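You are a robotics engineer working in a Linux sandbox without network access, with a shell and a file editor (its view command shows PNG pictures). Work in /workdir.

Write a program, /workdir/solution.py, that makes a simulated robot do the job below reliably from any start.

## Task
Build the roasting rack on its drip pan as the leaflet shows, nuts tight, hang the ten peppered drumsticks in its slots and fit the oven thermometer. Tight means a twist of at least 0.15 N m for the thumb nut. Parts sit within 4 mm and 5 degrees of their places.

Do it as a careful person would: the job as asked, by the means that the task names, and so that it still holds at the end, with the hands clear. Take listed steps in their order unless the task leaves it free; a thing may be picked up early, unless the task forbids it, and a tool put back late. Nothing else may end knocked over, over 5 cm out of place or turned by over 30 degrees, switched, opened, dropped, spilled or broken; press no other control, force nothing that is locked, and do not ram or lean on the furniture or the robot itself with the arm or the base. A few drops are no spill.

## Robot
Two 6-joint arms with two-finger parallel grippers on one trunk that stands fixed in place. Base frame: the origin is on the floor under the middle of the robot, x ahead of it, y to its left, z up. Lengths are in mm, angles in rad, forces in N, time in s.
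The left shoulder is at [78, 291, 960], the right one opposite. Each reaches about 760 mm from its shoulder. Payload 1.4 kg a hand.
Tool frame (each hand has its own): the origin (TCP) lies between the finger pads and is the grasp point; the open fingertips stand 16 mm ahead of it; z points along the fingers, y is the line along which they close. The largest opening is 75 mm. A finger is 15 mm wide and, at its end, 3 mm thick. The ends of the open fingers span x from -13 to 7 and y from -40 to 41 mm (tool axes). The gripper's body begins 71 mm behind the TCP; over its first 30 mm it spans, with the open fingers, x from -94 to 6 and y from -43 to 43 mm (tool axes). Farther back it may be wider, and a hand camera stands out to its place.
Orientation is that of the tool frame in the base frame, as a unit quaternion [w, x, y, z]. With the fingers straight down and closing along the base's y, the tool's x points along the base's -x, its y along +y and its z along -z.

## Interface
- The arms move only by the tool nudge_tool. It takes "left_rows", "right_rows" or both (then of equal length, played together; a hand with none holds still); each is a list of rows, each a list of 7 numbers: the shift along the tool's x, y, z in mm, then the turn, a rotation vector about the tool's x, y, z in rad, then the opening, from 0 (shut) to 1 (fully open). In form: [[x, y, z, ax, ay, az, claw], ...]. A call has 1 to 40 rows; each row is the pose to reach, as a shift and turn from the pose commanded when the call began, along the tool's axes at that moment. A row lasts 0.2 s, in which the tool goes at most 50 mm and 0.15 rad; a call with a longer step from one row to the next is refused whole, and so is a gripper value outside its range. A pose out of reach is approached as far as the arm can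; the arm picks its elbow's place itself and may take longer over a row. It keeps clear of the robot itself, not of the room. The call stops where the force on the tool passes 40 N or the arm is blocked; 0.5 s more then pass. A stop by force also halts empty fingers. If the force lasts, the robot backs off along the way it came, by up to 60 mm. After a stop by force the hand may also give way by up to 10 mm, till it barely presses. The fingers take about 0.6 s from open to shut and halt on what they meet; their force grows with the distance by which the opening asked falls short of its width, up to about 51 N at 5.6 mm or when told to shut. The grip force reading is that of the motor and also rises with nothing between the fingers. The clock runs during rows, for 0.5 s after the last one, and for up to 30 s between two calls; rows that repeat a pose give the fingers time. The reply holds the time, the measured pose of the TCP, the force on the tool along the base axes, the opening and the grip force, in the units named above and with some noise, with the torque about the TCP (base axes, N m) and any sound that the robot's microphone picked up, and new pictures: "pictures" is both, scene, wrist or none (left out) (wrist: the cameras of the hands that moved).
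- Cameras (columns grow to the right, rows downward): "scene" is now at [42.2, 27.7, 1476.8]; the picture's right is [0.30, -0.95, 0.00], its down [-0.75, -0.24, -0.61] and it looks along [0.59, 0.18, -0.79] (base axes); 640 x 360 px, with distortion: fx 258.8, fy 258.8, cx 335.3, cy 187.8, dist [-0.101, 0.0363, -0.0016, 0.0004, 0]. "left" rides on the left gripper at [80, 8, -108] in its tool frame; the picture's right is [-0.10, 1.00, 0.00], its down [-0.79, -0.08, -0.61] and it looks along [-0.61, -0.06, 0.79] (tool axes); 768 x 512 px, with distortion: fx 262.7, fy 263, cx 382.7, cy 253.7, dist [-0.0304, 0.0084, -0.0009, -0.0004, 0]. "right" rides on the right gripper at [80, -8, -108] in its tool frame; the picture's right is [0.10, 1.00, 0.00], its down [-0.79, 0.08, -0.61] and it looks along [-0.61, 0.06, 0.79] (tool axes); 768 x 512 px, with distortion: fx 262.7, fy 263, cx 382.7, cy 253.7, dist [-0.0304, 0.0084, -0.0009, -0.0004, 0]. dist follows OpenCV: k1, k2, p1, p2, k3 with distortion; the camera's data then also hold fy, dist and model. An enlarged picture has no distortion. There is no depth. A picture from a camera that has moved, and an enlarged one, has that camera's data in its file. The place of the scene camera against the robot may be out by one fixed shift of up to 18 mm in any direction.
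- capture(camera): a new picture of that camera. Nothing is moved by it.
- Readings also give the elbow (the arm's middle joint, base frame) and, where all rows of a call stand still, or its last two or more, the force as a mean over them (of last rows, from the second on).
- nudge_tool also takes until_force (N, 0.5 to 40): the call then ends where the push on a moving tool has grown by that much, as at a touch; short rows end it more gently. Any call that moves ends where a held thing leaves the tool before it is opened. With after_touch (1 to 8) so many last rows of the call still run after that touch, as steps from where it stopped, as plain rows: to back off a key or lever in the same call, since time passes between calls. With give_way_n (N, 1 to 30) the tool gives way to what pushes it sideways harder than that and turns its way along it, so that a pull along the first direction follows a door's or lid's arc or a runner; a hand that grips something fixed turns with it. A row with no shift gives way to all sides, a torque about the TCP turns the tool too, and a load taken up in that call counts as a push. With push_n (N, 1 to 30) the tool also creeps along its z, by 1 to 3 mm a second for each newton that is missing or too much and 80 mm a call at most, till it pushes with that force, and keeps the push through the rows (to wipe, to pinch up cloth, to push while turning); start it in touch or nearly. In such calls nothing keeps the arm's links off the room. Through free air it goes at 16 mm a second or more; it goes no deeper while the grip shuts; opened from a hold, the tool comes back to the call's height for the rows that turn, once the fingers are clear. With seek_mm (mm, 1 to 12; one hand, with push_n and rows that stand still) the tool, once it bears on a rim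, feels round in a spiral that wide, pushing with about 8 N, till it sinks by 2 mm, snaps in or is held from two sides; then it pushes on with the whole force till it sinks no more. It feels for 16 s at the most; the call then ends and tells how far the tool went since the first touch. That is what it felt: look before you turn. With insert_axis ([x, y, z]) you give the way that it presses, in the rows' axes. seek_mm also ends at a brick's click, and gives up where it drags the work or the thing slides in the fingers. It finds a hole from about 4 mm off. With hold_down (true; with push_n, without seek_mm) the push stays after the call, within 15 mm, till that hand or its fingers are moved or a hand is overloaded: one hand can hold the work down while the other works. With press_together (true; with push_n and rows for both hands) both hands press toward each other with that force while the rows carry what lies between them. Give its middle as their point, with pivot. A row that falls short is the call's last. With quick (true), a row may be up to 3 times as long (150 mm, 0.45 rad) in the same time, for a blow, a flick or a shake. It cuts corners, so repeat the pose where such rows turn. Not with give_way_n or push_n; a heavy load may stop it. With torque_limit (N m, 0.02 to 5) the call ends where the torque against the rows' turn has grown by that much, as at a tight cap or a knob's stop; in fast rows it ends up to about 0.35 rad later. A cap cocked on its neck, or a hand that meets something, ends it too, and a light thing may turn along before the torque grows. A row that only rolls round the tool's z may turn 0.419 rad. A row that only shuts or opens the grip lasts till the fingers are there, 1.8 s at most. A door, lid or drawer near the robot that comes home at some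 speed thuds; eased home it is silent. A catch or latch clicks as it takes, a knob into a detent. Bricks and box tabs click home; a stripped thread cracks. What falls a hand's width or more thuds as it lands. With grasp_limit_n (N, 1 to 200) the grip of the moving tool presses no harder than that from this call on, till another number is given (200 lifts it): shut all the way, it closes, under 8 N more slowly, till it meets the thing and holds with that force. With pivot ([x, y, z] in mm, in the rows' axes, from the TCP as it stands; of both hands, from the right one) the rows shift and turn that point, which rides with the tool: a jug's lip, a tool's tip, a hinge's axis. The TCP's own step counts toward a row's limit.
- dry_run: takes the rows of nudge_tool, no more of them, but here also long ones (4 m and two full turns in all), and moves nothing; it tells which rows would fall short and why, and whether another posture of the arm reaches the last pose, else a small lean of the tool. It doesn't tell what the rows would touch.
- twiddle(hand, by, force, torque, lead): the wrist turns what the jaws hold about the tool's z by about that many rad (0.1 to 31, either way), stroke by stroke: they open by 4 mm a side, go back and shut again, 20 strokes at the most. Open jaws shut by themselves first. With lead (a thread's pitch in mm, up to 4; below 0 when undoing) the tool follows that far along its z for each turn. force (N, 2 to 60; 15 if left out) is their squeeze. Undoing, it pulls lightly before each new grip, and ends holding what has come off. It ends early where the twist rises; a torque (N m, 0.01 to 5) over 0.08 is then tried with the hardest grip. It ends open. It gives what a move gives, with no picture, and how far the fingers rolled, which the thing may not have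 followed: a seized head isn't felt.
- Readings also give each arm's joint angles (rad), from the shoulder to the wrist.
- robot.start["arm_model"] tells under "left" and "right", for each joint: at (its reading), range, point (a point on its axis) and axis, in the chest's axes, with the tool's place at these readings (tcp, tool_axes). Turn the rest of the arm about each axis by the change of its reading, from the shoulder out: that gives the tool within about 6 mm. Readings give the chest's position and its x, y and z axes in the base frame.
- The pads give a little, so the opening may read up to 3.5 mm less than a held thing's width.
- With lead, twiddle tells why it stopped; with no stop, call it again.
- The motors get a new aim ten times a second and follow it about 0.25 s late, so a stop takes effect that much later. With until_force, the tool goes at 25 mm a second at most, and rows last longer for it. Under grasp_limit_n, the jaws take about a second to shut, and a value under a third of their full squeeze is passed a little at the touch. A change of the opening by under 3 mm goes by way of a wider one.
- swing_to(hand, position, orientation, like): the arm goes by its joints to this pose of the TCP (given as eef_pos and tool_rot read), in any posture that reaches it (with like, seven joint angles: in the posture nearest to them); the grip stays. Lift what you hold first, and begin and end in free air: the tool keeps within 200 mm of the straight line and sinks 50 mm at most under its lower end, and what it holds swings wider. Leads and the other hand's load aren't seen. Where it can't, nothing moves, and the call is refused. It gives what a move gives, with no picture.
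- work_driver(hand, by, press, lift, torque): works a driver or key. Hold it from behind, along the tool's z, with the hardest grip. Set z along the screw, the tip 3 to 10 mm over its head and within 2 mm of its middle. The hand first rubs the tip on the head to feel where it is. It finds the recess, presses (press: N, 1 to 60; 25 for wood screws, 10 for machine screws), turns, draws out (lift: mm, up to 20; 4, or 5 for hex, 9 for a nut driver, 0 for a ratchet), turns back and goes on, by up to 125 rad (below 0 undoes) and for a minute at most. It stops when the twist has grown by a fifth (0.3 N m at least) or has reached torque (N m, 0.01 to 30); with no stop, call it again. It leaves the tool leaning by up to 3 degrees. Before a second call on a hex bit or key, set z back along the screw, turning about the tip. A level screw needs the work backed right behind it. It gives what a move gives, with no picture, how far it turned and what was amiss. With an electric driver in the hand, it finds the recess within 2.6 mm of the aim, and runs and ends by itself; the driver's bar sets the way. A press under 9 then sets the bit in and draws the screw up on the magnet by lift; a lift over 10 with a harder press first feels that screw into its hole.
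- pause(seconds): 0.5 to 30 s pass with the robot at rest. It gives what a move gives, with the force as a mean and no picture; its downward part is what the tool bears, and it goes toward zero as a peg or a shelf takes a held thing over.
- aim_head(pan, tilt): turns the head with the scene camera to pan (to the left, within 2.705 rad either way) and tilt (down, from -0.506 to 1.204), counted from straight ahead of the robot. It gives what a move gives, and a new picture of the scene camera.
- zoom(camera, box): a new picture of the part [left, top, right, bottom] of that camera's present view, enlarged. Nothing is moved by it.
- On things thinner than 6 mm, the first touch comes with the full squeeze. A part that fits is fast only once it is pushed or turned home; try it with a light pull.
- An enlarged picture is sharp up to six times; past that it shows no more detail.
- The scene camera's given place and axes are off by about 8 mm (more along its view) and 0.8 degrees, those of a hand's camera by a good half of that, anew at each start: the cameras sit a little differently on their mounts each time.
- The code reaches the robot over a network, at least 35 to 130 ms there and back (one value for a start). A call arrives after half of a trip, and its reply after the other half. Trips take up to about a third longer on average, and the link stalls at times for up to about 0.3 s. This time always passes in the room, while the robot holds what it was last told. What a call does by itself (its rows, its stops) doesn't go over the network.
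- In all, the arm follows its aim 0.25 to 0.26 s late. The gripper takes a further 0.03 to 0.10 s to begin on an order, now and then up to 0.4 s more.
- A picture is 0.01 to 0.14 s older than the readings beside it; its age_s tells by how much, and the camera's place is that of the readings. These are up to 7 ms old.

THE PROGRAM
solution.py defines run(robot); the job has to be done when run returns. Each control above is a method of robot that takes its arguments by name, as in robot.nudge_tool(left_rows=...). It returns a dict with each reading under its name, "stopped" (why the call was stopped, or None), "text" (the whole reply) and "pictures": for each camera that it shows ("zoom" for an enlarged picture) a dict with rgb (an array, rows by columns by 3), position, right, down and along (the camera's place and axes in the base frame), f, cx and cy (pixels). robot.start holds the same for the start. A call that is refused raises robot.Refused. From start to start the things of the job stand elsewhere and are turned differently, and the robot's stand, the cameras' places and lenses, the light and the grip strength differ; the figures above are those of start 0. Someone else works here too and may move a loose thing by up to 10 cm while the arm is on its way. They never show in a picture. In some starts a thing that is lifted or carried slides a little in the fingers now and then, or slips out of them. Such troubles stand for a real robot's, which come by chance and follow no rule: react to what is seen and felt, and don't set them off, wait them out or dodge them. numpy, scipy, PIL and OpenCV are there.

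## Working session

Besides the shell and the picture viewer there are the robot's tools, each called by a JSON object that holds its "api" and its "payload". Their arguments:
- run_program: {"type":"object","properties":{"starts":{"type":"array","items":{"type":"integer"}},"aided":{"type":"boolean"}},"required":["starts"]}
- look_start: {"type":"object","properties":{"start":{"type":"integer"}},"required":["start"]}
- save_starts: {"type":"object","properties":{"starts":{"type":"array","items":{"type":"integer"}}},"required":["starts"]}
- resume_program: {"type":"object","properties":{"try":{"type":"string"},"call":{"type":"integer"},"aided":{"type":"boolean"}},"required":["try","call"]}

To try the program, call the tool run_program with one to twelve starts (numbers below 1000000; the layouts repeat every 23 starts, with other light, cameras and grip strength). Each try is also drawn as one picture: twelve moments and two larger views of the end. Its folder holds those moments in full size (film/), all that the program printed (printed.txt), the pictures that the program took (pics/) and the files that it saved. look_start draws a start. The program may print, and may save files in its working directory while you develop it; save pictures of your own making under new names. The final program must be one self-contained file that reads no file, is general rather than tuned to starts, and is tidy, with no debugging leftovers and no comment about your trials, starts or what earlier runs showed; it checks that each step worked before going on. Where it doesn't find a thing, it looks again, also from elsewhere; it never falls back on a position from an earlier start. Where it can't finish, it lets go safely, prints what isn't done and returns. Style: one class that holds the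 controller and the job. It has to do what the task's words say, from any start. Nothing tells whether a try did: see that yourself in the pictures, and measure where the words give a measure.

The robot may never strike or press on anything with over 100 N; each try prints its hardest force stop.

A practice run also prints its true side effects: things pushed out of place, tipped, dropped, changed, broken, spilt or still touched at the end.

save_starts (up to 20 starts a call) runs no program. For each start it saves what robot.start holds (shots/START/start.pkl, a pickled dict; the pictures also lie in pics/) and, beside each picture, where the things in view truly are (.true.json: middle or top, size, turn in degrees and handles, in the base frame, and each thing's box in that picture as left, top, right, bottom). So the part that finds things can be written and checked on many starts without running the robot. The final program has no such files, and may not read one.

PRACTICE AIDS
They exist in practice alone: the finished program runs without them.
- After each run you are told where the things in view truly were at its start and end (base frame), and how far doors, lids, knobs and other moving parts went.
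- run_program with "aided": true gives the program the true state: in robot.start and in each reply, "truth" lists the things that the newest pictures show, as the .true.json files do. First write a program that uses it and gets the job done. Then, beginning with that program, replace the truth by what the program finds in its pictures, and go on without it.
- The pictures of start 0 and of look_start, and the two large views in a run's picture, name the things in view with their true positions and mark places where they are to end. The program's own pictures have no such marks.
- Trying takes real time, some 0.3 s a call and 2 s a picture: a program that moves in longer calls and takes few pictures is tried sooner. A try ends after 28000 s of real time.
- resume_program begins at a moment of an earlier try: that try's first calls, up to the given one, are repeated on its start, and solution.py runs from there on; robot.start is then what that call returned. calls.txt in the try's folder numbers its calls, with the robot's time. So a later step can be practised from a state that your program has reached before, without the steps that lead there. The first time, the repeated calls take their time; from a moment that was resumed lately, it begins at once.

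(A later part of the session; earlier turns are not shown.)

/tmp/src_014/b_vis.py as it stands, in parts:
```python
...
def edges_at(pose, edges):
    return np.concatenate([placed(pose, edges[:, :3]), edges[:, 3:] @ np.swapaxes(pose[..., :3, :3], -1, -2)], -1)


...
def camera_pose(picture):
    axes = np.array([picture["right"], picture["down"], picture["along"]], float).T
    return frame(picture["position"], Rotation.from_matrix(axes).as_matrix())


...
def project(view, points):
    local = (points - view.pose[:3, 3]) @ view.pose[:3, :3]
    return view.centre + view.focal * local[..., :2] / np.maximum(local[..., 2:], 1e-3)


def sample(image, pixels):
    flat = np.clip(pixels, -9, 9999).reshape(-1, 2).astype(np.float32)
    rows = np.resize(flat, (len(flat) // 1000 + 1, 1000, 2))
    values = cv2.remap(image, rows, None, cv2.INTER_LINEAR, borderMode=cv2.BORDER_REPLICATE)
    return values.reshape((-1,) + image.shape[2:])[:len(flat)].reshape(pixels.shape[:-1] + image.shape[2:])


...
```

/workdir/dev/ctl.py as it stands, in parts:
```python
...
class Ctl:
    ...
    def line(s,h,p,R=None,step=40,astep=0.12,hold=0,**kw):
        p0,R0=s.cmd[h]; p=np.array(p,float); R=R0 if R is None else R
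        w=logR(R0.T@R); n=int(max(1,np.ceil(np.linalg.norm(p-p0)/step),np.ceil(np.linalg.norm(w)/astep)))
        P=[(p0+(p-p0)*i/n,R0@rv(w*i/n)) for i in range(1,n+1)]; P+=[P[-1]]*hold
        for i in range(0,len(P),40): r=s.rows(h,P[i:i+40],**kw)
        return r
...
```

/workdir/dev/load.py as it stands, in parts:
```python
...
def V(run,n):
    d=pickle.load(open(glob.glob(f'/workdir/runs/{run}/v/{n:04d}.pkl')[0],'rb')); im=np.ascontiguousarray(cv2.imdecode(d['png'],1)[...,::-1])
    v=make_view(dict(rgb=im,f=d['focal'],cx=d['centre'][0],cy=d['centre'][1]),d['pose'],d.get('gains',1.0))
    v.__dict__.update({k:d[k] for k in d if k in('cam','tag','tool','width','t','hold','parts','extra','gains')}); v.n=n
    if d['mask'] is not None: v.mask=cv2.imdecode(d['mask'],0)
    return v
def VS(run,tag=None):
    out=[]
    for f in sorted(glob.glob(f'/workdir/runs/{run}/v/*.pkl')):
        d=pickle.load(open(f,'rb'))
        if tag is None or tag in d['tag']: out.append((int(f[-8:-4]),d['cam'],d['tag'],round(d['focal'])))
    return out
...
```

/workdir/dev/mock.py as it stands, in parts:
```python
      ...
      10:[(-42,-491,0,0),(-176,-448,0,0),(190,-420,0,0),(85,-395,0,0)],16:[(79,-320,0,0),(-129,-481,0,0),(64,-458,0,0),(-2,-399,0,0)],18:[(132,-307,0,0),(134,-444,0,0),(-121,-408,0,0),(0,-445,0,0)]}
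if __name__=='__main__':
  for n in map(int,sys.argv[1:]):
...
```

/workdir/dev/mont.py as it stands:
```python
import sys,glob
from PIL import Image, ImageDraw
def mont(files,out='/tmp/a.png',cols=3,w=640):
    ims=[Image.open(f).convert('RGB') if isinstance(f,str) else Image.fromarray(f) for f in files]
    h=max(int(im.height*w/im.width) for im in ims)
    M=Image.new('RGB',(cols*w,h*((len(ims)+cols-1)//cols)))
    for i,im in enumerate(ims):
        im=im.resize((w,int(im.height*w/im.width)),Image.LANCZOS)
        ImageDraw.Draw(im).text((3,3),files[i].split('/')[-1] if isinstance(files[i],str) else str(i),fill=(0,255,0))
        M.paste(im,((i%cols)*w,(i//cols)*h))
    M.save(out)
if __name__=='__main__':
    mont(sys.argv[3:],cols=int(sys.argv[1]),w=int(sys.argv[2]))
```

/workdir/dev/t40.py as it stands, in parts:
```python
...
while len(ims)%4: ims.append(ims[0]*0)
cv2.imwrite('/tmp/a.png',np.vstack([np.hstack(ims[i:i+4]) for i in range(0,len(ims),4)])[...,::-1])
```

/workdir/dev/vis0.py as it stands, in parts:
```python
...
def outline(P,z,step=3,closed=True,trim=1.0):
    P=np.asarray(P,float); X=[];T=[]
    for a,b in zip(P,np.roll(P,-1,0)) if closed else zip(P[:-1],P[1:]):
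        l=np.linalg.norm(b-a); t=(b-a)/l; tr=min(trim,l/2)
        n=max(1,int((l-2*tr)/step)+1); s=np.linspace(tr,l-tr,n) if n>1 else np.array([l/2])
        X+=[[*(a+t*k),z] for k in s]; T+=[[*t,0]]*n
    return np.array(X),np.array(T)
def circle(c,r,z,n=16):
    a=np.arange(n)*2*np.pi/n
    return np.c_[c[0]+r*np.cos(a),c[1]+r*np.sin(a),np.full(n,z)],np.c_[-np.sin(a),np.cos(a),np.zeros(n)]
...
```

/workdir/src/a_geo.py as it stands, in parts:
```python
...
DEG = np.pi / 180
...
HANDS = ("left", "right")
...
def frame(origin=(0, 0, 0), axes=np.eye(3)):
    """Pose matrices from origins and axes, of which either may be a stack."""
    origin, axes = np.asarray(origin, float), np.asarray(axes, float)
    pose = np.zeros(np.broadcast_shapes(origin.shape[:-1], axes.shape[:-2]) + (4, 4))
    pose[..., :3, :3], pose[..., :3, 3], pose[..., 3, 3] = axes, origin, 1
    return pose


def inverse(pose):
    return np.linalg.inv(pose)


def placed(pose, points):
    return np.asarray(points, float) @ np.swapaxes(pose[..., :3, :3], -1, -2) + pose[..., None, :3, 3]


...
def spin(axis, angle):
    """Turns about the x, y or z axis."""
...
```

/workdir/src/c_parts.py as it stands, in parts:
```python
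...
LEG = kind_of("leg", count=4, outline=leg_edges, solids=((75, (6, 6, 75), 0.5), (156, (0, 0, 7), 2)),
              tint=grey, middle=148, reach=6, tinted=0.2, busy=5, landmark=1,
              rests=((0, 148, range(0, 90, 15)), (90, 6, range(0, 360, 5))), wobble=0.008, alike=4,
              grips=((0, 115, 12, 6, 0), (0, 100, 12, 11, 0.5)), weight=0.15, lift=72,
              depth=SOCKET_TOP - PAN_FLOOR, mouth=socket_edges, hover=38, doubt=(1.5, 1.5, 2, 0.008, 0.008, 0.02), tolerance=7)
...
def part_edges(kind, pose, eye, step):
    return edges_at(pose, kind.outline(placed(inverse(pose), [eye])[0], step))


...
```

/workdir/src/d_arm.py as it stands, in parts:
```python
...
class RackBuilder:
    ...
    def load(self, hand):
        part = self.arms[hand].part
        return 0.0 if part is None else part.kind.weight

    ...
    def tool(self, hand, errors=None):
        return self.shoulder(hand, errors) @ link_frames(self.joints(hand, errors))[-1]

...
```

```bash
cd /workdir/runs; sed -n '/STEP leg/,/^\[2[0-9][0-9] /p' 017_start30/log.txt | grep -v "settle\|  site" | cut -c1-150 | head -42; grep "PAN\|fitted leg\|PICK" 017_start31/log.txt | cut -c1-170 | head -14
```

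```text
[43 104s] STEP leg (np.float64(143.0), np.float64(45.0), 754.0)
[43 104s] PICK left leg [ -34.3 -334.8  897.8] t0 y96 at 115.0 d6 h-91 l40 r0 -> [143.  45. 754.] t0 h0 l40 r0
[45 110s]   look left 148 0.72 [ 0.4  1.3 -4. ] [ 0.6 -0.2 -0.2]
[46 110s]   close True [ -33.7 -332.3  898.7] t0 y43
[52 125s]   picked True left [ -33.6 -327.9  941.2] F [ 2.3 -1.3  0.6] w 11.2
[54 129s]   look left 63 0.78 [ 1.2 -1.4  2.1] [ 0.1 -0.5 -0.4]
[55 129s]   hold 39 0.41 [ 1.1 -0.1 -0.1] [0.3 1.  0.3] w 11.2 tilt 0.7
[56 129s]   mouth 66 0.72 [ 1.4  0.2 -0.8]
[61 142s]   plumb 29>18 aim [144.4  45.2] from [ 1.3  1.  30. ] to [ 6.  -0.  25.7] F [ 1. -1.  4.]
[66 153s]   plumb 29>18 aim [144.3  45.1] from [ 0.8 -0.6 30.3] to [ 5.6 -0.1 25.4] F [-1. -0.  5.]
[71 164s]   plumb 29>18 aim [144.   45.2] from [ 0.6 -1.3 28. ] to [ 5.5 -0.  25.5] F [ 1. -0.  6.]
[75 173s]   plumb 29>18 aim [144.   45.5] from [-0.  -0.  29.8] to [ 6.5 -0.4 25.4] F [ 0. -2.  4.]
[78 179s]   plumb 29>18 aim [143.1  45. ] from [-0.2  0.1 29.6] to [ 6.7 -1.7 25.6] F [-0. -1.  4.]
[81 185s]   plumb 29>18 aim [144.7  45.7] from [ 0.   0.1 29. ] to [ 5.9 -1.2 25.7] F [ 0. -1.  4.]
[84 188s]   look left 64 0.67 [-0.2  0.1  0.1] [ 0.  -0.1  0.1]
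[85 188s]   hold 31 0.41 [ 1.3  0.7 -3. ] [-0.2  2.8  0.3] w 11.2 tilt 3.0
[86 188s]   mouth 65 0.71 [ 0.9  0.5 -0.8]
[91 201s]   plumb 29>18 aim [143.   44.6] from [-0.6  0.8 28.2] to [ 5.9 -1.9 27.1] F [-0. -1.  3.]
[96 212s]   plumb 29>18 aim [145.7  45.3] from [ 2.  -0.8 30.7] to [ 6.5 -1.  21.3] F [ 3. -1.  3.]
[97 214s]   plumb 18>6 aim [145.7  45.3] from [ 6.5 -1.  21.3] to [ 8.9 -1.9 16.1] F [-3.  1.  6.]
[102 225s]   plumb 29>18 aim [145.7  45.4] from [-1.4 -0.4 28.8] to [ 5.8 -0.3 25.8] F [ 1. -0.  2.]
[107 237s]   plumb 29>18 aim [145.9  45.4] from [-1.8  1.  27. ] to [ 6.1 -1.2 22.4] F [ 4. -3.  2.]
[112 248s]   plumb 29>18 aim [145.9  45.5] from [-0.7  1.7 28.8] to [ 5.6 -2.6 22.2] F [ 5. -1.  1.]
[117 259s]   plumb 29>18 aim [145.7  45.6] from [ 0.5  1.7 28.5] to [ 6.5 -0.6 22.4] F [-1. -1.  2.]
[120 263s]   look left 69 0.74 [0.1 0.1 0.2] [-0.  -0.1  0. ]
[121 263s]   hold 29 0.40 [ 1.2 -0.1 -0.1] [-0.   1.4 -0.1] w 11.2 tilt 1.8
[122 263s]   mouth 67 0.73 [ 0.5  0.5 -0.7]
[125 270s]   plumb 29>18 aim [145.5  45.5] from [ 0.4  0.3 30.1] to [ 5.9 -0.9 20.8] F [ 5. -3.  1.]
[126 271s]   plumb 18>6 aim [145.5  45.5] from [ 5.9 -0.9 20.8] to [ 8.6 -1.8 16.2] F [ 1. -2.  5.]
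[130 280s]   plumb 29>18 aim [142.5  44.2] from [ 0.1 -0.2 28.6] to [ 7.5 -2.5 25.4] F [-3.  1.  2.]
[135 292s]   plumb 29>18 aim [140.9  46.2] from [-1.4 -0.  27.6] to [ 5.6 -0.7 27.2] F [ 0. -1.  4.]
[140 303s]   plumb 29>18 aim [145.4  44.9] from [-0.6  0.1 28.1] to [ 5.3 -1.2 25. ] F [-4.  1.  2.]
[145 314s]   plumb 29>18 aim [142.9  47.1] from [-0.3 -0.8 29.4] to [ 7.4 -1.9 25.6] F [-3.  1.  2.]
[148 320s]   plumb 29>18 aim [141.5  44.3] from [-0.  -0.  29.7] to [ 7.5 -1.4 27.1] F [-0. -1.  3.]
[151 323s]   look left 65 0.76 [-0.  -0.3  0.3] [-0.  -0.1 -0.1]
[152 323s]   hold 42 0.48 [-2.3  0.   1.9] [-0.1 -0.8 -0. ] w 11.2 tilt 0.5
[153 323s]   mouth 64 0.70 [ 0.5  0.6 -0.6]
[158 336s]   plumb 29>18 aim [145.5  44.5] from [ 2.8 -0.5 31.6] to [ 7.1 -1.3 26.4] F [ 1. -1.  4.]
[161 342s]   plumb 29>18 aim [141.1  45.9] from [-0.3 -0.1 30.3] to [ 7.9 -2.  27.4] F [ 0. -1.  5.]
[164 348s]   plumb 29>18 aim [145.5  44.4] from [ 0.   0.  29.4] to [ 8.4 -2.5 22.9] F [ 1. -1.  1.]
[169 360s]   plumb 29>18 aim [142.3  47.3] from [-2.5  0.7 26.2] to [-4.7 -1.3 17.5] F [-1. -2.  2.]
[170 361s]   plumb 18>6 aim [142.3  47.3] from [-4.7 -1.3 17.5] to [-4.8 -1.5  8.6] F [-0. -2.  4.]
[5 11s] PAN [0. 0.] 0.00
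[40 92s] PICK right leg [ -34.4 -335.4  897.8] t0 y78 at 115.0 d6 h0 l19 r0 -> [-143.  -45.  754.] t0 h0 l20 r0
[62 129s] PICK left leg [-143.  -45.  902.] t0 y0 at 115.0 d6 h-90 l40 r0 -> [143.  45. 754.] t0 h0 l40 r0
[93 187s]   fitted leg left 56 0.72 [143.5  44.6 753.1] off [-0.7 -0.7 -0.9] [-0.   0.  -0.4] TRUE [([142.0, 45.0, 837.0], 0.0, 0)]
[93 187s] PICK right leg [ -34.3 -400.4  897.8] t0 y69 at 100.0 d11 h-1 l49 r0 -> [143. -45. 754.] t0 h0 l50 r0
[221 436s]   fitted leg right 49 0.78 [144.1 -44.8 754.1] off [-0.3  0.3  0.1] [-0.   0.1 -0. ] TRUE [([140.0, -44.0, 837.0], -91.0, 0)]
[221 436s] PICK right leg [  30.4 -335.   897.8] t0 y72 at 115.0 d6 h1 l29 r0 -> [-143.   45.  754.] t0 h90 l29 r0
[245 475s]   fitted leg right 51 0.77 [-144.1   50.8  754.1] off [-0.7  0.4  0.1] [-0.1  0.1 -0.3] TRUE [([-144.0, 52.0, 837.0], 0.0, 0)]
[245 475s] PICK right leg [  30.5 -400.1  897.8] t0 y66 at 115.0 d6 h-2 l19 r0 -> [-143.  -45.  754.] t0 h0 l20 r0
[268 511s]   fitted leg right 69 0.86 [-138.4  -38.9  754.1] off [6.4 0.1 0.1] [-0.1 -2.8 -0.1] TRUE [([-146.0, -37.0, 837.0], -90.0, 0)]
[271 518s] PICK left plate [ -0.9 362.2 763.5] t0 y37 at 16.0 d6 h0 l29 r0 -> [  0.   0. 907.] t0 h0 l29 r0
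[359 645s] PICK left plate [  2.5  -1.5 921.9] t0 y68 at 16.0 d6 h-44 l30 r0 -> [  0.   0. 907.] t0 h-45 l29 r0
[405 716s] PICK left plate [  1.   -2.4 910.9] t3 y3 at 16.0 d6 h-44 l28 r-1 -> [  0.   0. 907.] t0 h-45 l29 r0
```

```bash
cd /workdir/runs; for s in 23 28 35 40; do echo == $s; sed -n '1,/CHECKPOINT plate/p' 017_start$s/log.txt | grep "PICK\|hold\|mouth\|plumb 29\|fitted leg\|UNM\|RECOV" | cut -c1-140 | awk '/PICK/{if(c>=3)print b; b="";c=0} {b=b"\n"$0} /plumb/{c++} END{if(c>=3)print b}'; done
```

```text
== 23

[137 275s] PICK right leg [  30.5 -335.   897.8] t0 y65 at 115.0 d6 h2 l19 r0 -> [-143.  -45.  754.] t0 h90 l20 r0
[148 296s]   hold 38 0.40 [-1.1  0.7  2.4] [-0.5 -1.  -0.4] w 11.3 tilt 0.9
[149 296s]   mouth 54 0.59 [-0.5 -2.1 -0.9]
[154 309s]   plumb 29>18 aim [-143.5  -47.1] from [-0.7 -0.  28.4] to [-0.7  0.7 28.1] F [5. 6. 9.]
[157 315s]   plumb 29>18 aim [-143.1  -47.4] from [-0.4  0.3 30. ] to [ 1.2 -0.3 27.9] F [3. 5. 8.]
[162 327s]   plumb 29>18 aim [-142.9  -48.1] from [ 0.4 -0.1 29.5] to [ 0.5  0.6 27.9] F [-1. -1.  7.]
[167 338s]   plumb 29>18 aim [-143.8  -45.9] from [-0.2 -1.7 27.9] to [-0.1 -1.  27.9] F [5. 6. 8.]
[172 349s]   plumb 29>18 aim [-143.7  -45.9] from [-1.1 -0.1 28.7] to [ 0.6  2.6 20.3] F [1. 0. 3.]
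[179 356s]   fitted leg right 61 0.78 [-143.4  -47.2  755.1] off [ 0.1 -0.1  1.1] [-0.1  0.1  0.2] TRUE [([-143.0, -45.0, 837.0], -1.0, 0)]
== 28

[142 286s] PICK left leg [-143.2  -43.8  900.2] t0 y168 at 100.0 d11 h-91 l40 r0 -> [143. -45. 754.] t0 h0 l40 r0
[152 304s]   hold 36 0.42 [-2.7  0.2  3. ] [ 0.3 -1.   0.7] w 11.3 tilt 0.7
[153 304s]   mouth 65 0.71 [ 0.8 -0.1 -0.5]
[158 317s]   plumb 29>18 aim [143.8 -45.1] from [-0.1 -0.9 29.4] to [ 2.  -1.9 24.6] F [ 4. -1.  1.]
[163 328s]   plumb 29>18 aim [143.7 -44.7] from [ 0.9 -0.7 31.7] to [ 0.4 -1.  24.2] F [3. 0. 0.]
[168 340s]   plumb 29>18 aim [143.3 -44.8] from [ 1.1  0.4 32.3] to [ 0.9 -2.2 24.2] F [-4.  2. -0.]
[173 351s]   plumb 29>18 aim [142.8 -44.7] from [-1.1  0.8 26.7] to [ 1.  -1.  19.6] F [ 2. -0.  1.]
[180 357s]   fitted leg left 37 0.56 [143.6 -45.2 754.5] off [-0.2 -0.1  0.5] [-0.2  0.1  0.6] TRUE [([143.0, -45.0, 837.0], 91.0, 0)]
== 35

[66 132s] PICK right leg [  29.7 -335.3  897.8] t0 y85 at 115.0 d6 h0 l39 r0 -> [143. -45. 754.] t0 h0 l40 r0
[77 153s]   hold 35 0.37 [-1.5  0.5  1.4] [-0.2 -0.8 -0.1] w 11.3 tilt 1.5
[78 153s]   mouth 71 0.77 [ 0.7  0.4 -0.5]
[83 166s]   plumb 29>18 aim [143.7 -44.6] from [ 0.6  0.4 27.9] to [ 4.1  0.3 27.2] F [8. 4. 2.]
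[88 176s]   plumb 29>18 aim [143.  -44.6] from [ 0.1  0.1 29.8] to [-0.9 -0.4 24.7] F [9. 4. 2.]
[91 182s]   plumb 29>18 aim [144.4 -45.1] from [-0.4  0.2 29. ] to [ 4.7  0.2 27.4] F [11.  4.  3.]
[96 193s]   plumb 29>18 aim [142.4 -44. ] from [ 1.4 -1.  31.3] to [-0.2 -1.1 24. ] F [9. 3. 2.]
[101 204s]   plumb 29>18 aim [142.3 -44.4] from [ 2.3  0.2 30.4] to [-0.7 -0.5 24.3] F [7. 3. 2.]
[106 215s]   plumb 29>18 aim [142.  -44.4] from [ 1.5  1.4 32.1] to [-1.1  0.4 18.1] F [13.  5.  1.]
[113 221s]   fitted leg right 64 0.82 [142.9 -44.9 754.3] off [-0.8 -0.3  0.3] [-0.4 -0.1  0.9] TRUE [([143.0, -45.0, 837.0], -90.0, 0)]
== 40

[88 182s] PICK right leg [ -35.  -335.7  897.7] t0 y101 at 115.0 d6 h0 l50 r0 -> [143. -45. 754.] t0 h0 l50 r0
[100 208s]   hold 44 0.54 [-1.8  0.3  0.8] [-0.3 -0.7 -0.2] w 11.2 tilt 1.2
[101 208s]   mouth 41 0.85 [ 2.6 -0.6 -0.2]
[106 220s]   plumb 29>18 aim [145.6 -45.6] from [-0.  -0.2 28.3] to [-0.9 -1.2 23. ] F [4. 4. 5.]
[111 231s]   plumb 29>18 aim [146.5 -45.4] from [-0.1 -0.4 28.6] to [ 5.3  3.  27.1] F [2. 3. 2.]
[114 237s]   plumb 29>18 aim [144.7 -45.2] from [-0.5 -0.  28.8] to [ 1.8  0.6 26.4] F [2. 2. 4.]
[118 245s]   plumb 29>18 aim [145.8 -44.8] from [-0.2  0.4 29.6] to [-0.9 -1.6 22.8] F [4. 4. 5.]
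[122 254s]   plumb 29>18 aim [147.3 -45.4] from [-0.3  0.4 29. ] to [-1.3 -0.2 24.6] F [6. 6. 6.]
[126 262s]   plumb 29>18 aim [144.7 -46.4] from [ 0.4  0.3 29.3] to [-0.5 -0.9 21.5] F [6. 5. 2.]
[133 268s]   fitted leg right 58 0.74 [144.6 -45.  753.8] off [-1.   0.6 -0.2] [0.1 0.1 0.4] TRUE [([143.0, -45.0, 837.0], -90.0, 0)]
```

```bash
cd /workdir/dev; cat > t50.py <<'E'
from load import *
import re
def hold_views(name,runs):
    out=[]
    for run in runs:
        for l in open(f'/workdir/runs/{run}/log.txt'):
            m=re.match(r'\[(\d+) \d+s\]   hold',l)
            if m:
                n=int(m.group(1))
                try: v=V(run,n)
                except Exception: continue
                if v.hold and v.hold[0]==name: v.run=run; out.append(v)
    return out
RUNS=['017_start%d'%s for s in (23,24,27,28,30,31,32,33,35,39,40,41)]
if __name__=='__main__':
    vs=hold_views('leg',RUNS); print(len(vs)); pickle.dump(vs,open('/tmp/legholds.pkl','wb'))
    tiles=[]
    for v in vs[::1][:80]:
        p=v.tool@v.hold[1]; im=v.image.copy(); 
        u=project(v,placed(p,[[0,0,6]]))[0]; k=3
        M=np.array([[k,0,64-k*u[0]],[0,k,64-k*u[1]]]); im=cv2.warpAffine((255*(im/255.)**0.6).astype(np.uint8),M,(128,128),flags=cv2.INTER_CUBIC)
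        e=project(v,edges_at(p,LEG.outline(placed(inverse(p),[v.pose[:3,3]])[0],2.5))[:,:3])@M[:,:2].T+M[:,2]
        for q in e: cv2.circle(im,(int(q[0]),int(q[1])),1,(0,255,0),-1)
        cv2.putText(im,'%s:%d'%(v.run[-2:],v.n),(2,124),0,0.4,(0,255,255),1); tiles.append(im)
    while len(tiles)%10: tiles.append(tiles[0]*0)
    cv2.imwrite('/tmp/a.png',np.vstack([np.hstack(tiles[i:i+10]) for i in range(0,len(tiles),10)])[...,::-1])
    print([round(v.focal) for v in vs[:20]])
E
python t50.py
```

```text
73
[347, 422, 376, 378, 410, 411, 350, 352, 411, 409, 398, 352, 399, 327, 364, 404, 372, 409, 366, 373]
```

View /tmp/a.png

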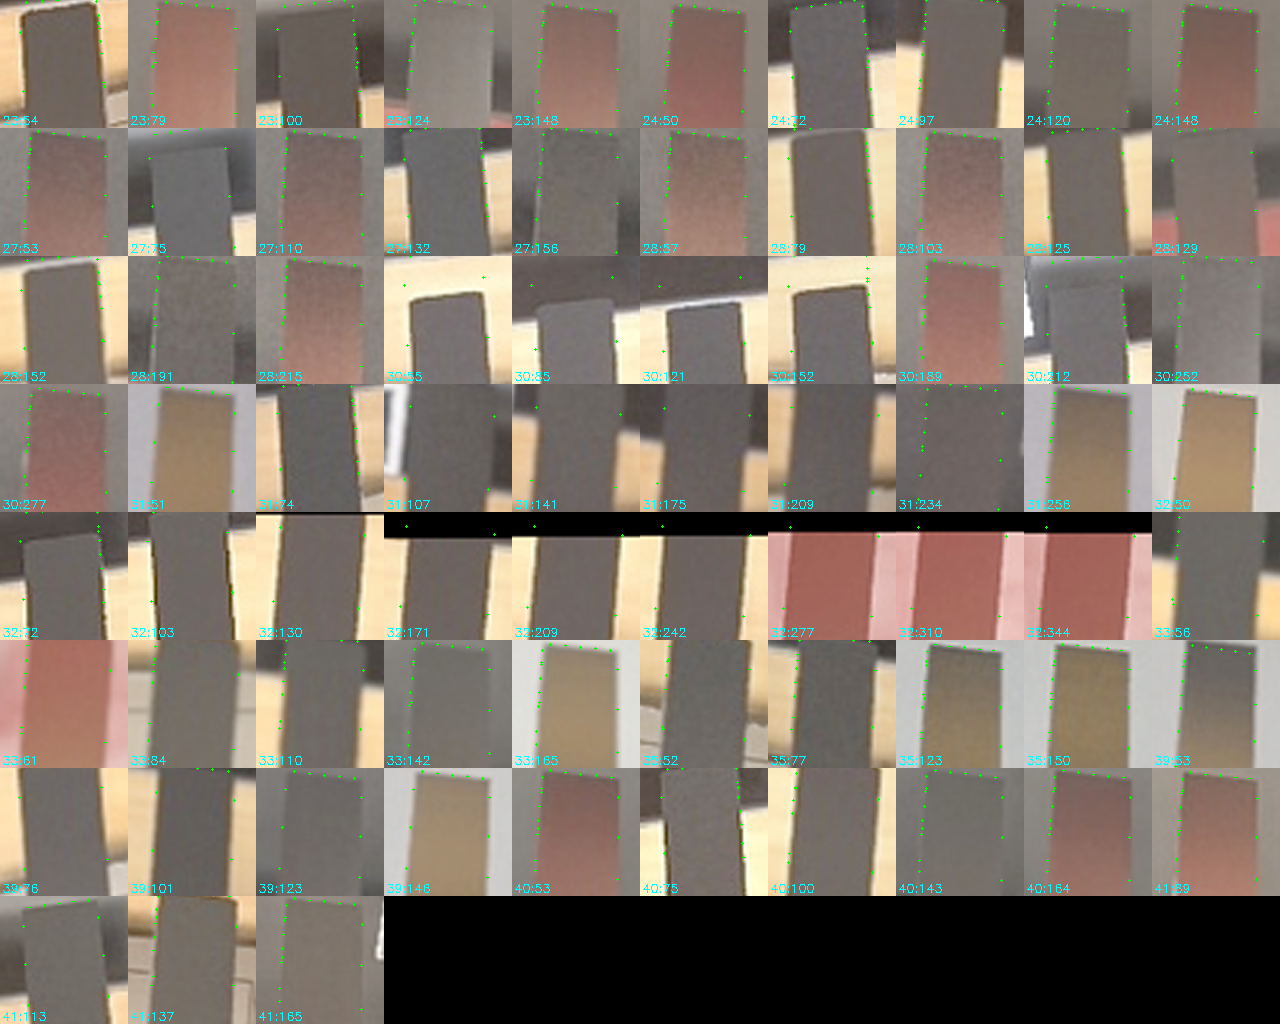

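```bash
cd /workdir/dev; cat > t51.py <<'E'
from load import *
vs=pickle.load(open('/tmp/legholds.pkl','rb'))
def foot_turn(view, hold, thr=3.5):
    edges = part_edges(LEG, hold, view.pose[:3, 3], 0.6)
    foot = edges[(np.abs(placed(inverse(hold), edges[:, :3])[:, 2]) < 0.1) & (np.abs(edges[:, 4]) > 0.7) & (np.abs(edges[:, 1]-hold[1,3]) < 4), :3]
    turns = frame((0, 0, 8), spin(1, np.arange(-0.13, 0.1, 0.002))) @ frame((0, 0, -8))
    pixels = project(view, placed(turns, foot))
    colours = sample(view.soft, pixels).mean(1)
    steps = np.linalg.norm(2*(colours[9:-3] - colours[3:-9])-(colours[12:]-colours[:-12]), axis=1)
    return turns[6:-6],steps,pixels[6:-6]
tiles=[]
for v in vs:
    near=Record(**{**vars(v),'pose':inverse(v.tool)@v.pose,'mask':None}); hold=v.hold[1]
    T,steps,px=foot_turn(near,hold)
    u=px[62].mean(0); k=2
    M=np.array([[k,0,40-k*u[0]],[0,k,64-k*u[1]]]); im=cv2.warpAffine((255*(v.image/255.)**0.6).astype(np.uint8),M,(128,128),flags=cv2.INTER_CUBIC); im[:,80:]=0
    ys=px.mean(1)[:,1]*k+M[1,2]
    cv2.polylines(im,[np.c_[82+np.minimum(steps*4,45),ys].astype(np.int32)],False,(0,255,0)); cv2.line(im,(82+16,0),(82+16,128),(255,0,0),1)
    cv2.putText(im,'%s:%d'%(v.run[-2:],v.n),(2,124),0,0.4,(0,255,255),1); tiles.append(im)
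while len(tiles)%10: tiles.append(tiles[0]*0)
cv2.imwrite('/tmp/a.png',np.vstack([np.hstack(tiles[i:i+10]) for i in range(0,len(tiles),10)])[...,::-1])
E
python t51.py
```

```text
(no output)
```

View /tmp/a.png

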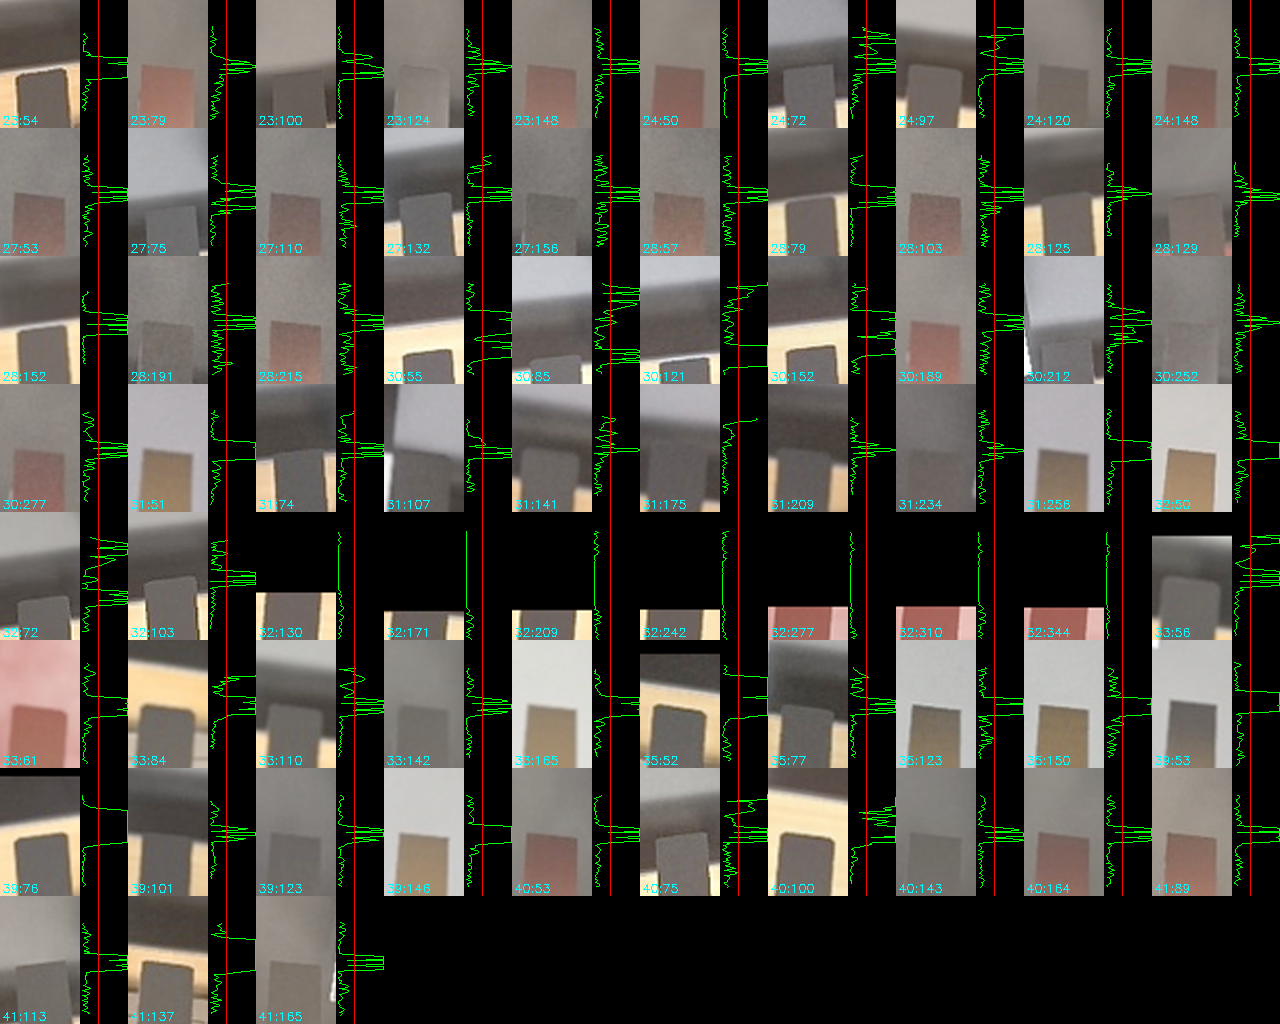

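```bash
cd /workdir/dev; cat > t52.py <<'E'
from load import *
for f in sorted(glob.glob('/workdir/shots/*/start.pkl'),key=lambda f:int(f.split('/')[-2]))[:20]:
    st=pickle.load(open(f,'rb')); o=[]
    for h in HANDS:
        p=st['pictures'][h]; T=frame(st[h+'_eef_pos'],Rotation.from_quat(np.roll(st[h+'_tool_rot'],-1)).as_matrix()); m=inverse(T)@camera_pose(p)
        o.append('f%.0f cy%.0f at%s ax%.1f top%.1f'%(p['f'],p['cy'],m[:3,3].round(),np.arctan2(-m[0,2],m[2,2])/DEG,np.arctan(p['cy']/p['f'])/DEG-np.arctan2(-m[0,2],m[2,2])/DEG))
    print(f.split('/')[-2],*o,'scene f%.0f'%st['pictures']['scene']['f'])
for r in (32,40,31,33):
    v=V('017_start%d'%r,[n for n,c,t,f in VS('017_start%d'%r) if c=='right'][3]); m=inverse(v.tool)@v.pose; print(r,v.focal,v.centre,m[:3,3],np.arctan2(-m[0,2],m[2,2])/DEG)
E
python t52.py
```

```text
0 f263 cy254 at[  80.    8. -108.] ax37.6 top6.4 f263 cy254 at[  78.   -9. -108.] ax37.6 top6.4 scene f259
1 f263 cy254 at[  80.    8. -108.] ax37.7 top6.3 f263 cy254 at[  79.   -9. -108.] ax37.6 top6.4 scene f241
2 f263 cy254 at[  80.    8. -108.] ax37.8 top6.2 f263 cy254 at[  81.   -8. -108.] ax37.7 top6.3 scene f281
3 f263 cy254 at[  80.    7. -108.] ax37.7 top6.3 f263 cy254 at[  82.   -7. -108.] ax37.8 top6.2 scene f272
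4 f263 cy254 at[  80.    8. -108.] ax37.5 top6.5 f263 cy254 at[  78.   -7. -108.] ax37.6 top6.4 scene f291
5 f263 cy254 at[  80.    8. -108.] ax37.6 top6.4 f263 cy254 at[  79.   -7. -108.] ax37.6 top6.4 scene f302
6 f263 cy254 at[  80.    8. -108.] ax37.7 top6.3 f263 cy254 at[  79.   -7. -108.] ax37.7 top6.3 scene f258
7 f263 cy254 at[  79.    8. -108.] ax37.5 top6.5 f263 cy254 at[  81.   -9. -108.] ax37.6 top6.4 scene f268
8 f263 cy254 at[  79.    7. -106.] ax37.6 top6.4 f263 cy254 at[  81.   -8. -108.] ax37.6 top6.4 scene f282
9 f263 cy254 at[  80.    8. -108.] ax37.6 top6.4 f263 cy254 at[  80.   -7. -108.] ax37.6 top6.4 scene f300
10 f263 cy254 at[  80.    7. -108.] ax37.6 top6.4 f263 cy254 at[  81.   -8. -108.] ax37.6 top6.4 scene f254
11 f263 cy254 at[  79.    8. -108.] ax37.6 top6.4 f263 cy254 at[  81.   -9. -108.] ax37.7 top6.3 scene f298
12 f263 cy254 at[  79.    8. -108.] ax37.5 top6.5 f263 cy254 at[  78.   -9. -108.] ax37.5 top6.5 scene f253
13 f263 cy254 at[  79.    8. -108.] ax37.6 top6.4 f263 cy254 at[  80.   -9. -108.] ax37.7 top6.3 scene f294
14 f263 cy254 at[  80.    8. -108.] ax37.6 top6.5 f263 cy254 at[  79.   -8. -108.] ax37.6 top6.4 scene f265
15 f263 cy254 at[  80.    8. -108.] ax37.6 top6.4 f263 cy254 at[  78.   -8. -108.] ax37.6 top6.4 scene f339
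16 f263 cy254 at[  80.    8. -108.] ax37.6 top6.4 f263 cy254 at[  78.   -7. -108.] ax37.7 top6.3 scene f278
17 f263 cy254 at[  79.    8. -108.] ax37.6 top6.4 f263 cy254 at[  81.  -10. -108.] ax37.7 top6.3 scene f307
18 f263 cy254 at[  79.    8. -108.] ax37.5 top6.5 f263 cy254 at[  79.   -9. -108.] ax37.5 top6.5 scene f292
19 f263 cy254 at[  80.    7. -108.] ax37.6 top6.4 f263 cy254 at[  80.   -6. -108.] ax37.6 top6.4 scene f257
32 262.7 [382.7 253.7] [  72.61   -3.2  -102.68] 37.59767922547066
40 262.7 [382.7 253.7] [  82.45   -4.51 -113.4 ] 37.716484056927754
31 262.7 [382.7 253.7] [  78.59   -4.74 -110.74] 37.651702290261866
33 262.7 [382.7 253.7] [  83.48   -5.13 -110.71] 37.99828449274009
```

```bash
cd /workdir/runs; sed -n '/CHECKPOINT plate/,/PHASE\|CHECKPOINT nuts/p' 017_start33/log.txt | grep -v "crank\|  site\|settle" | cut -c1-200 | awk '/stroke (False)/{k++; if(k%6!=1)next} {print}' | head -70
```

```text
[212 387s] CHECKPOINT plate 212
[212 387s] STEP nut (np.float64(-143.0), np.float64(-45.0), 907.0)
[224 391s] stock nut [  89.7 -394.   759.8] t1 y115 [ -45.3 -491.5  750. ] t1 y-32 [-179.4 -450.9  750. ] t1 y-138
[224 391s] stock thermometer [ 288.9 -450.3  747. ] t180 y144
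[224 391s] PICK right nut [ -45.3 -491.5  750. ] t1 y-32 at 10.0 d9 h-32 l9 r0 -> [-143.  -45.  913.] t0 h45 l9 r0
[226 407s]   look right 39 0.64 [-0.5  1.1 -0.3] [ 0.2  0.1 -0.3]
[227 407s]   close True [ -49.5 -490.1  752.4] t1 y6
[231 416s]   picked True right [ -53.4 -490.5  798.4] F [ 1.4  0.6 -4. ] w 22.6
[233 420s]   look right 181 0.64 [ 0.3 -1.1 -0.3] [-0.2 -0.  -0.1]
[234 420s]   hold 19 0.27 [-1.3  0.1  1.9] [ 0.3  0.  -0.1] w 22.6 tilt 0.3
[235 420s]   mouth 26 0.67 [-0.  -0.4  0.2]
[239 430s]   plumb 11>-0 aim [-143.   -45.4] from [-0.2 -0.1 11.5] to [2.6 2.2 8.7] F [ 3.  4. 10.]
[243 438s]   plumb 11>-0 aim [-142.4  -44.8] from [ 0.4 -0.3  9.8] to [3.4 2.6 8.9] F [4. 4. 9.]
[246 444s]   plumb 11>-0 aim [-143.7  -46.3] from [ 0.1  0.1 11.3] to [-1.3 -0.2  2. ] F [3. 2. 6.]
[247 445s]   plumb -0>-6 aim [-143.7  -46.3] from [-1.3 -0.2  2. ] to [-1.1 -0.2  1.7] F [3. 4. 9.]
[251 449s]   look right 181 0.64 [0.  0.1 0.2] [ 0. -0.  0.]
[252 449s]   fitted nut right 57 0.86 [-143.4  -46.8  915.2] off [-0.4 -1.4  1.9] [-0.6  0.5 -5.7] TRUE []
[252 449s]   strokes right lean 0 from 132 span 186
[255 453s]   look right 221 0.69 [-0.2 -0.6 -0.5] [-0.2  0.1  0.1]
[259 461s]   plumb 3>-3 aim [-134.5  -45.4] from [-0.3 -0.5  3.8] to [2.9 2.6 2.5] F [5. 1. 7.]
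[268 491s]   look right 109 0.66 [-0.5 -0.9 -0.5] [-0.4 -0.1 -0.2]
[283 519s]   stroke idle T7 lag0 a0.3 w38.9 | T9 lag0 a1.8 w38.9 | T6 lag0 a1.0 w38.9 | T8 lag0 a2.2 w38.9 | T7 lag0 a1.0 w38.9 | T6 lag0 a0.9 w38.9 | T3 lag0 a1.7 w38.9 | T8 lag0 a1.0 w38.9 | T4 lag0
[297 544s]   stroke False T12 lag0 a1.8 w22.8 | T10 lag1 a2.3 w22.8 | T10 lag0 a2.1 w22.8 | T7 lag0 a2.2 w22.8 | T10 lag0 a1.1 w22.8 | T12 lag1 a1.2 w22.8 | T11 lag1 a1.4 w22.8 | T10 lag1 a1.9 w22.8 |
[384 706s]   stroke False T12 lag0 a1.6 w21.6 | T13 lag0 a1.2 w21.6 | T3 lag1 a1.8 w21.6 | T11 lag0 a1.9 w21.6 | T9 lag0 a2.6 w21.6 | T10 lag0 a2.4 w21.6 | T9 lag1 a2.2 w21.6 | T11 lag1 a2.0 w21.6 | T
[454 833s]   stroke True T6 lag1 a1.8 w21.6 | T8 lag1 a2.0 w21.6 | T8 lag1 a1.9 w21.6 | T8 lag0 a2.0 w21.6 | T4 lag0 a1.9 w21.6 | T12 lag0 a0.8 w21.6 | T8 lag1 a1.9 w21.6 | T13 lag1 a2.3 w21.6 | T28 l
[460 844s]   fitted nut scene 48 0.72 [-143.4  -46.1  906.6] off [-0.4 -0.7 -0.4] [ 0. -0.  0.] TRUE []
[460 844s] STEP nut (np.float64(143.0), np.float64(45.0), 907.0)
[472 848s] stock nut [  89.7 -394.   759.8] t1 y115 [-179.4 -450.9  750. ] t1 y-138 [ 184.8 -411.9  752. ] t43 y-24
[472 848s] stock thermometer [ 288.9 -450.3  747. ] t180 y144
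[472 848s] PICK right nut [  89.7 -394.   759.8] t1 y115 at 10.0 d9 h28 l49 r-1 -> [143.  45. 913.] t0 h29 l50 r0
[475 862s]   look right 125 0.56 [-0.2 -4.4  2.7] [ 0.6 -0.8  0.2]
[476 862s]   close True [  86.9 -400.1  761.8] t0 y61
[480 873s]   picked True right [  80.4 -402.   803.6] F [-0.8  0.7 -3.6] w 21.6
[482 878s]   look right 62 0.76 [-0.2 -0.7  0.1] [-0.3 -0.1  0.2]
[483 878s]   hold 32 0.39 [ 2.1 -0.5 -2.2] [-0.   1.7  0.1] w 21.6 tilt 2.6
[484 878s]   mouth 28 0.65 [-0.1  0.6  0.2]
[489 890s]   plumb 11>-0 aim [142.9  45.6] from [-1.6 -0.5  9.1] to [2.6 0.9 7.6] F [8. 4. 1.]
[492 896s]   plumb 11>-0 aim [143.1  45.7] from [ 0.1 -0.5 11.1] to [2.9 0.8 7. ] F [9. 6. 2.]
[497 907s]   plumb 11>-0 aim [143.2  46. ] from [-0.4 -0.4 10.6] to [2.2 1.  3.1] F [7. 5. 1.]
[498 909s]   plumb -0>-6 aim [143.2  46. ] from [2.2 1.  3.1] to [4.6 2.9 3.3] F [3. 2. 4.]
[503 920s]   plumb 11>-0 aim [143.9  46.3] from [ 1.1 -0.3 11.2] to [1.2 0.  2.6] F [11.  6.  2.]
[504 921s]   plumb -0>-6 aim [143.9  46.3] from [1.2 0.  2.6] to [4.4 2.5 3.3] F [2. 2. 4.]
[509 932s]   plumb 11>-0 aim [143.5  46.5] from [-0.1  0.4  9.9] to [3.1 1.6 2.9] F [16. 10.  2.]
[510 934s]   plumb -0>-6 aim [143.5  46.5] from [3.1 1.6 2.9] to [4.9 2.4 3. ] F [-11.  -4.   0.]
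[512 936s]   ! nudge_tool ['heard: thud']
[514 938s]   look right 57 0.80 [-0.  -0.8 -0.3] [-0.1  0.1  0. ]
[515 938s]   fitted nut right 28 0.35 [146.9  51.6 921. ] off [4.  6.1 7.7] [ 0.3  0.7 -1.1] TRUE []
[519 946s]   fitted nut scene 39 0.53 [148.9  54.2 919.9] off [6.  8.6 6.6] [ 0.4 -0.1 -1.2] TRUE []
[520 947s] RECOVER <run_path>.Trouble: a nut is not in its place ['insist', 'fit', 'fit', 'push_in', 'confirm']
[520 947s] STEP nut (np.float64(143.0), np.float64(45.0), 907.0)
[532 952s] stock nut [-179.4 -450.9  750. ] t1 y-138 [ 184.8 -411.9  752. ] t43 y-24
[532 952s] stock thermometer [ 288.9 -450.3  747. ] t180 y144
[532 952s] PICK right nut [-179.4 -450.9  750. ] t1 y-138 at 10.0 d9 h17 l50 r0 -> [143.  45. 913.] t0 h29 l50 r0
[535 967s]   look right UNMATCHED
[536 967s]   close True [-185.8 -452.6  751.6] t12 y-144
[536 967s]   picked False right [-207.2 -459.6  800.1] F [-0.9 -0.9  1.8] w 40.3
[536 967s] PICK right nut [-185.8 -452.6  751.6] t12 y-144 at 10.0 d9 h-118 l39 r5 -> [143.  45. 913.] t0 h29 l50 r0
[537 973s]   ! nudge_tool ["right hand out of reach, approached as far as the arm can: row 9 (row 9: the arm would meet the robot's body; short by 2.0 mm and 0.14 rad)"]
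[539 974s]   look right 89 0.55 [2.5 1.4 0.9] [ 0.8 -0.9 -0.3]
[540 974s]   close True [-182.9 -448.4  754.6] t17 y-136
[542 980s]   ! nudge_tool ["right hand out of reach, approached as far as the arm can: row 4 (row 4: the arm would meet the robot's body; short by 2.0 mm and 0.087 rad)"]
[544 982s]   ! nudge_tool ["right hand out of reach, approached as far as the arm can: row 1 (row 1: the arm would meet the robot's body; short by 3.0 mm and 0.105 rad)"]
[546 983s]   ! nudge_tool ["right hand out of reach, approached as far as the arm can: row 1 (row 1: the arm would meet the robot's body; short by 3.0 mm and 0.122 rad)"]
[548 985s]   ! nudge_tool ["right hand out of reach, approached as far as the arm can: row 1 (row 1: the arm would meet the robot's body; short by 3.0 mm and 0.105 rad)"]
[549 986s] RECOVER <run_path>.Trouble: the fingers shut to 0.0 mm on a nut ['insist', 'fit', 'fit', 'push_in', 'bring', 'pick_up', 'pick_up']
[551 988s] PHASE TIME UP nuts
```

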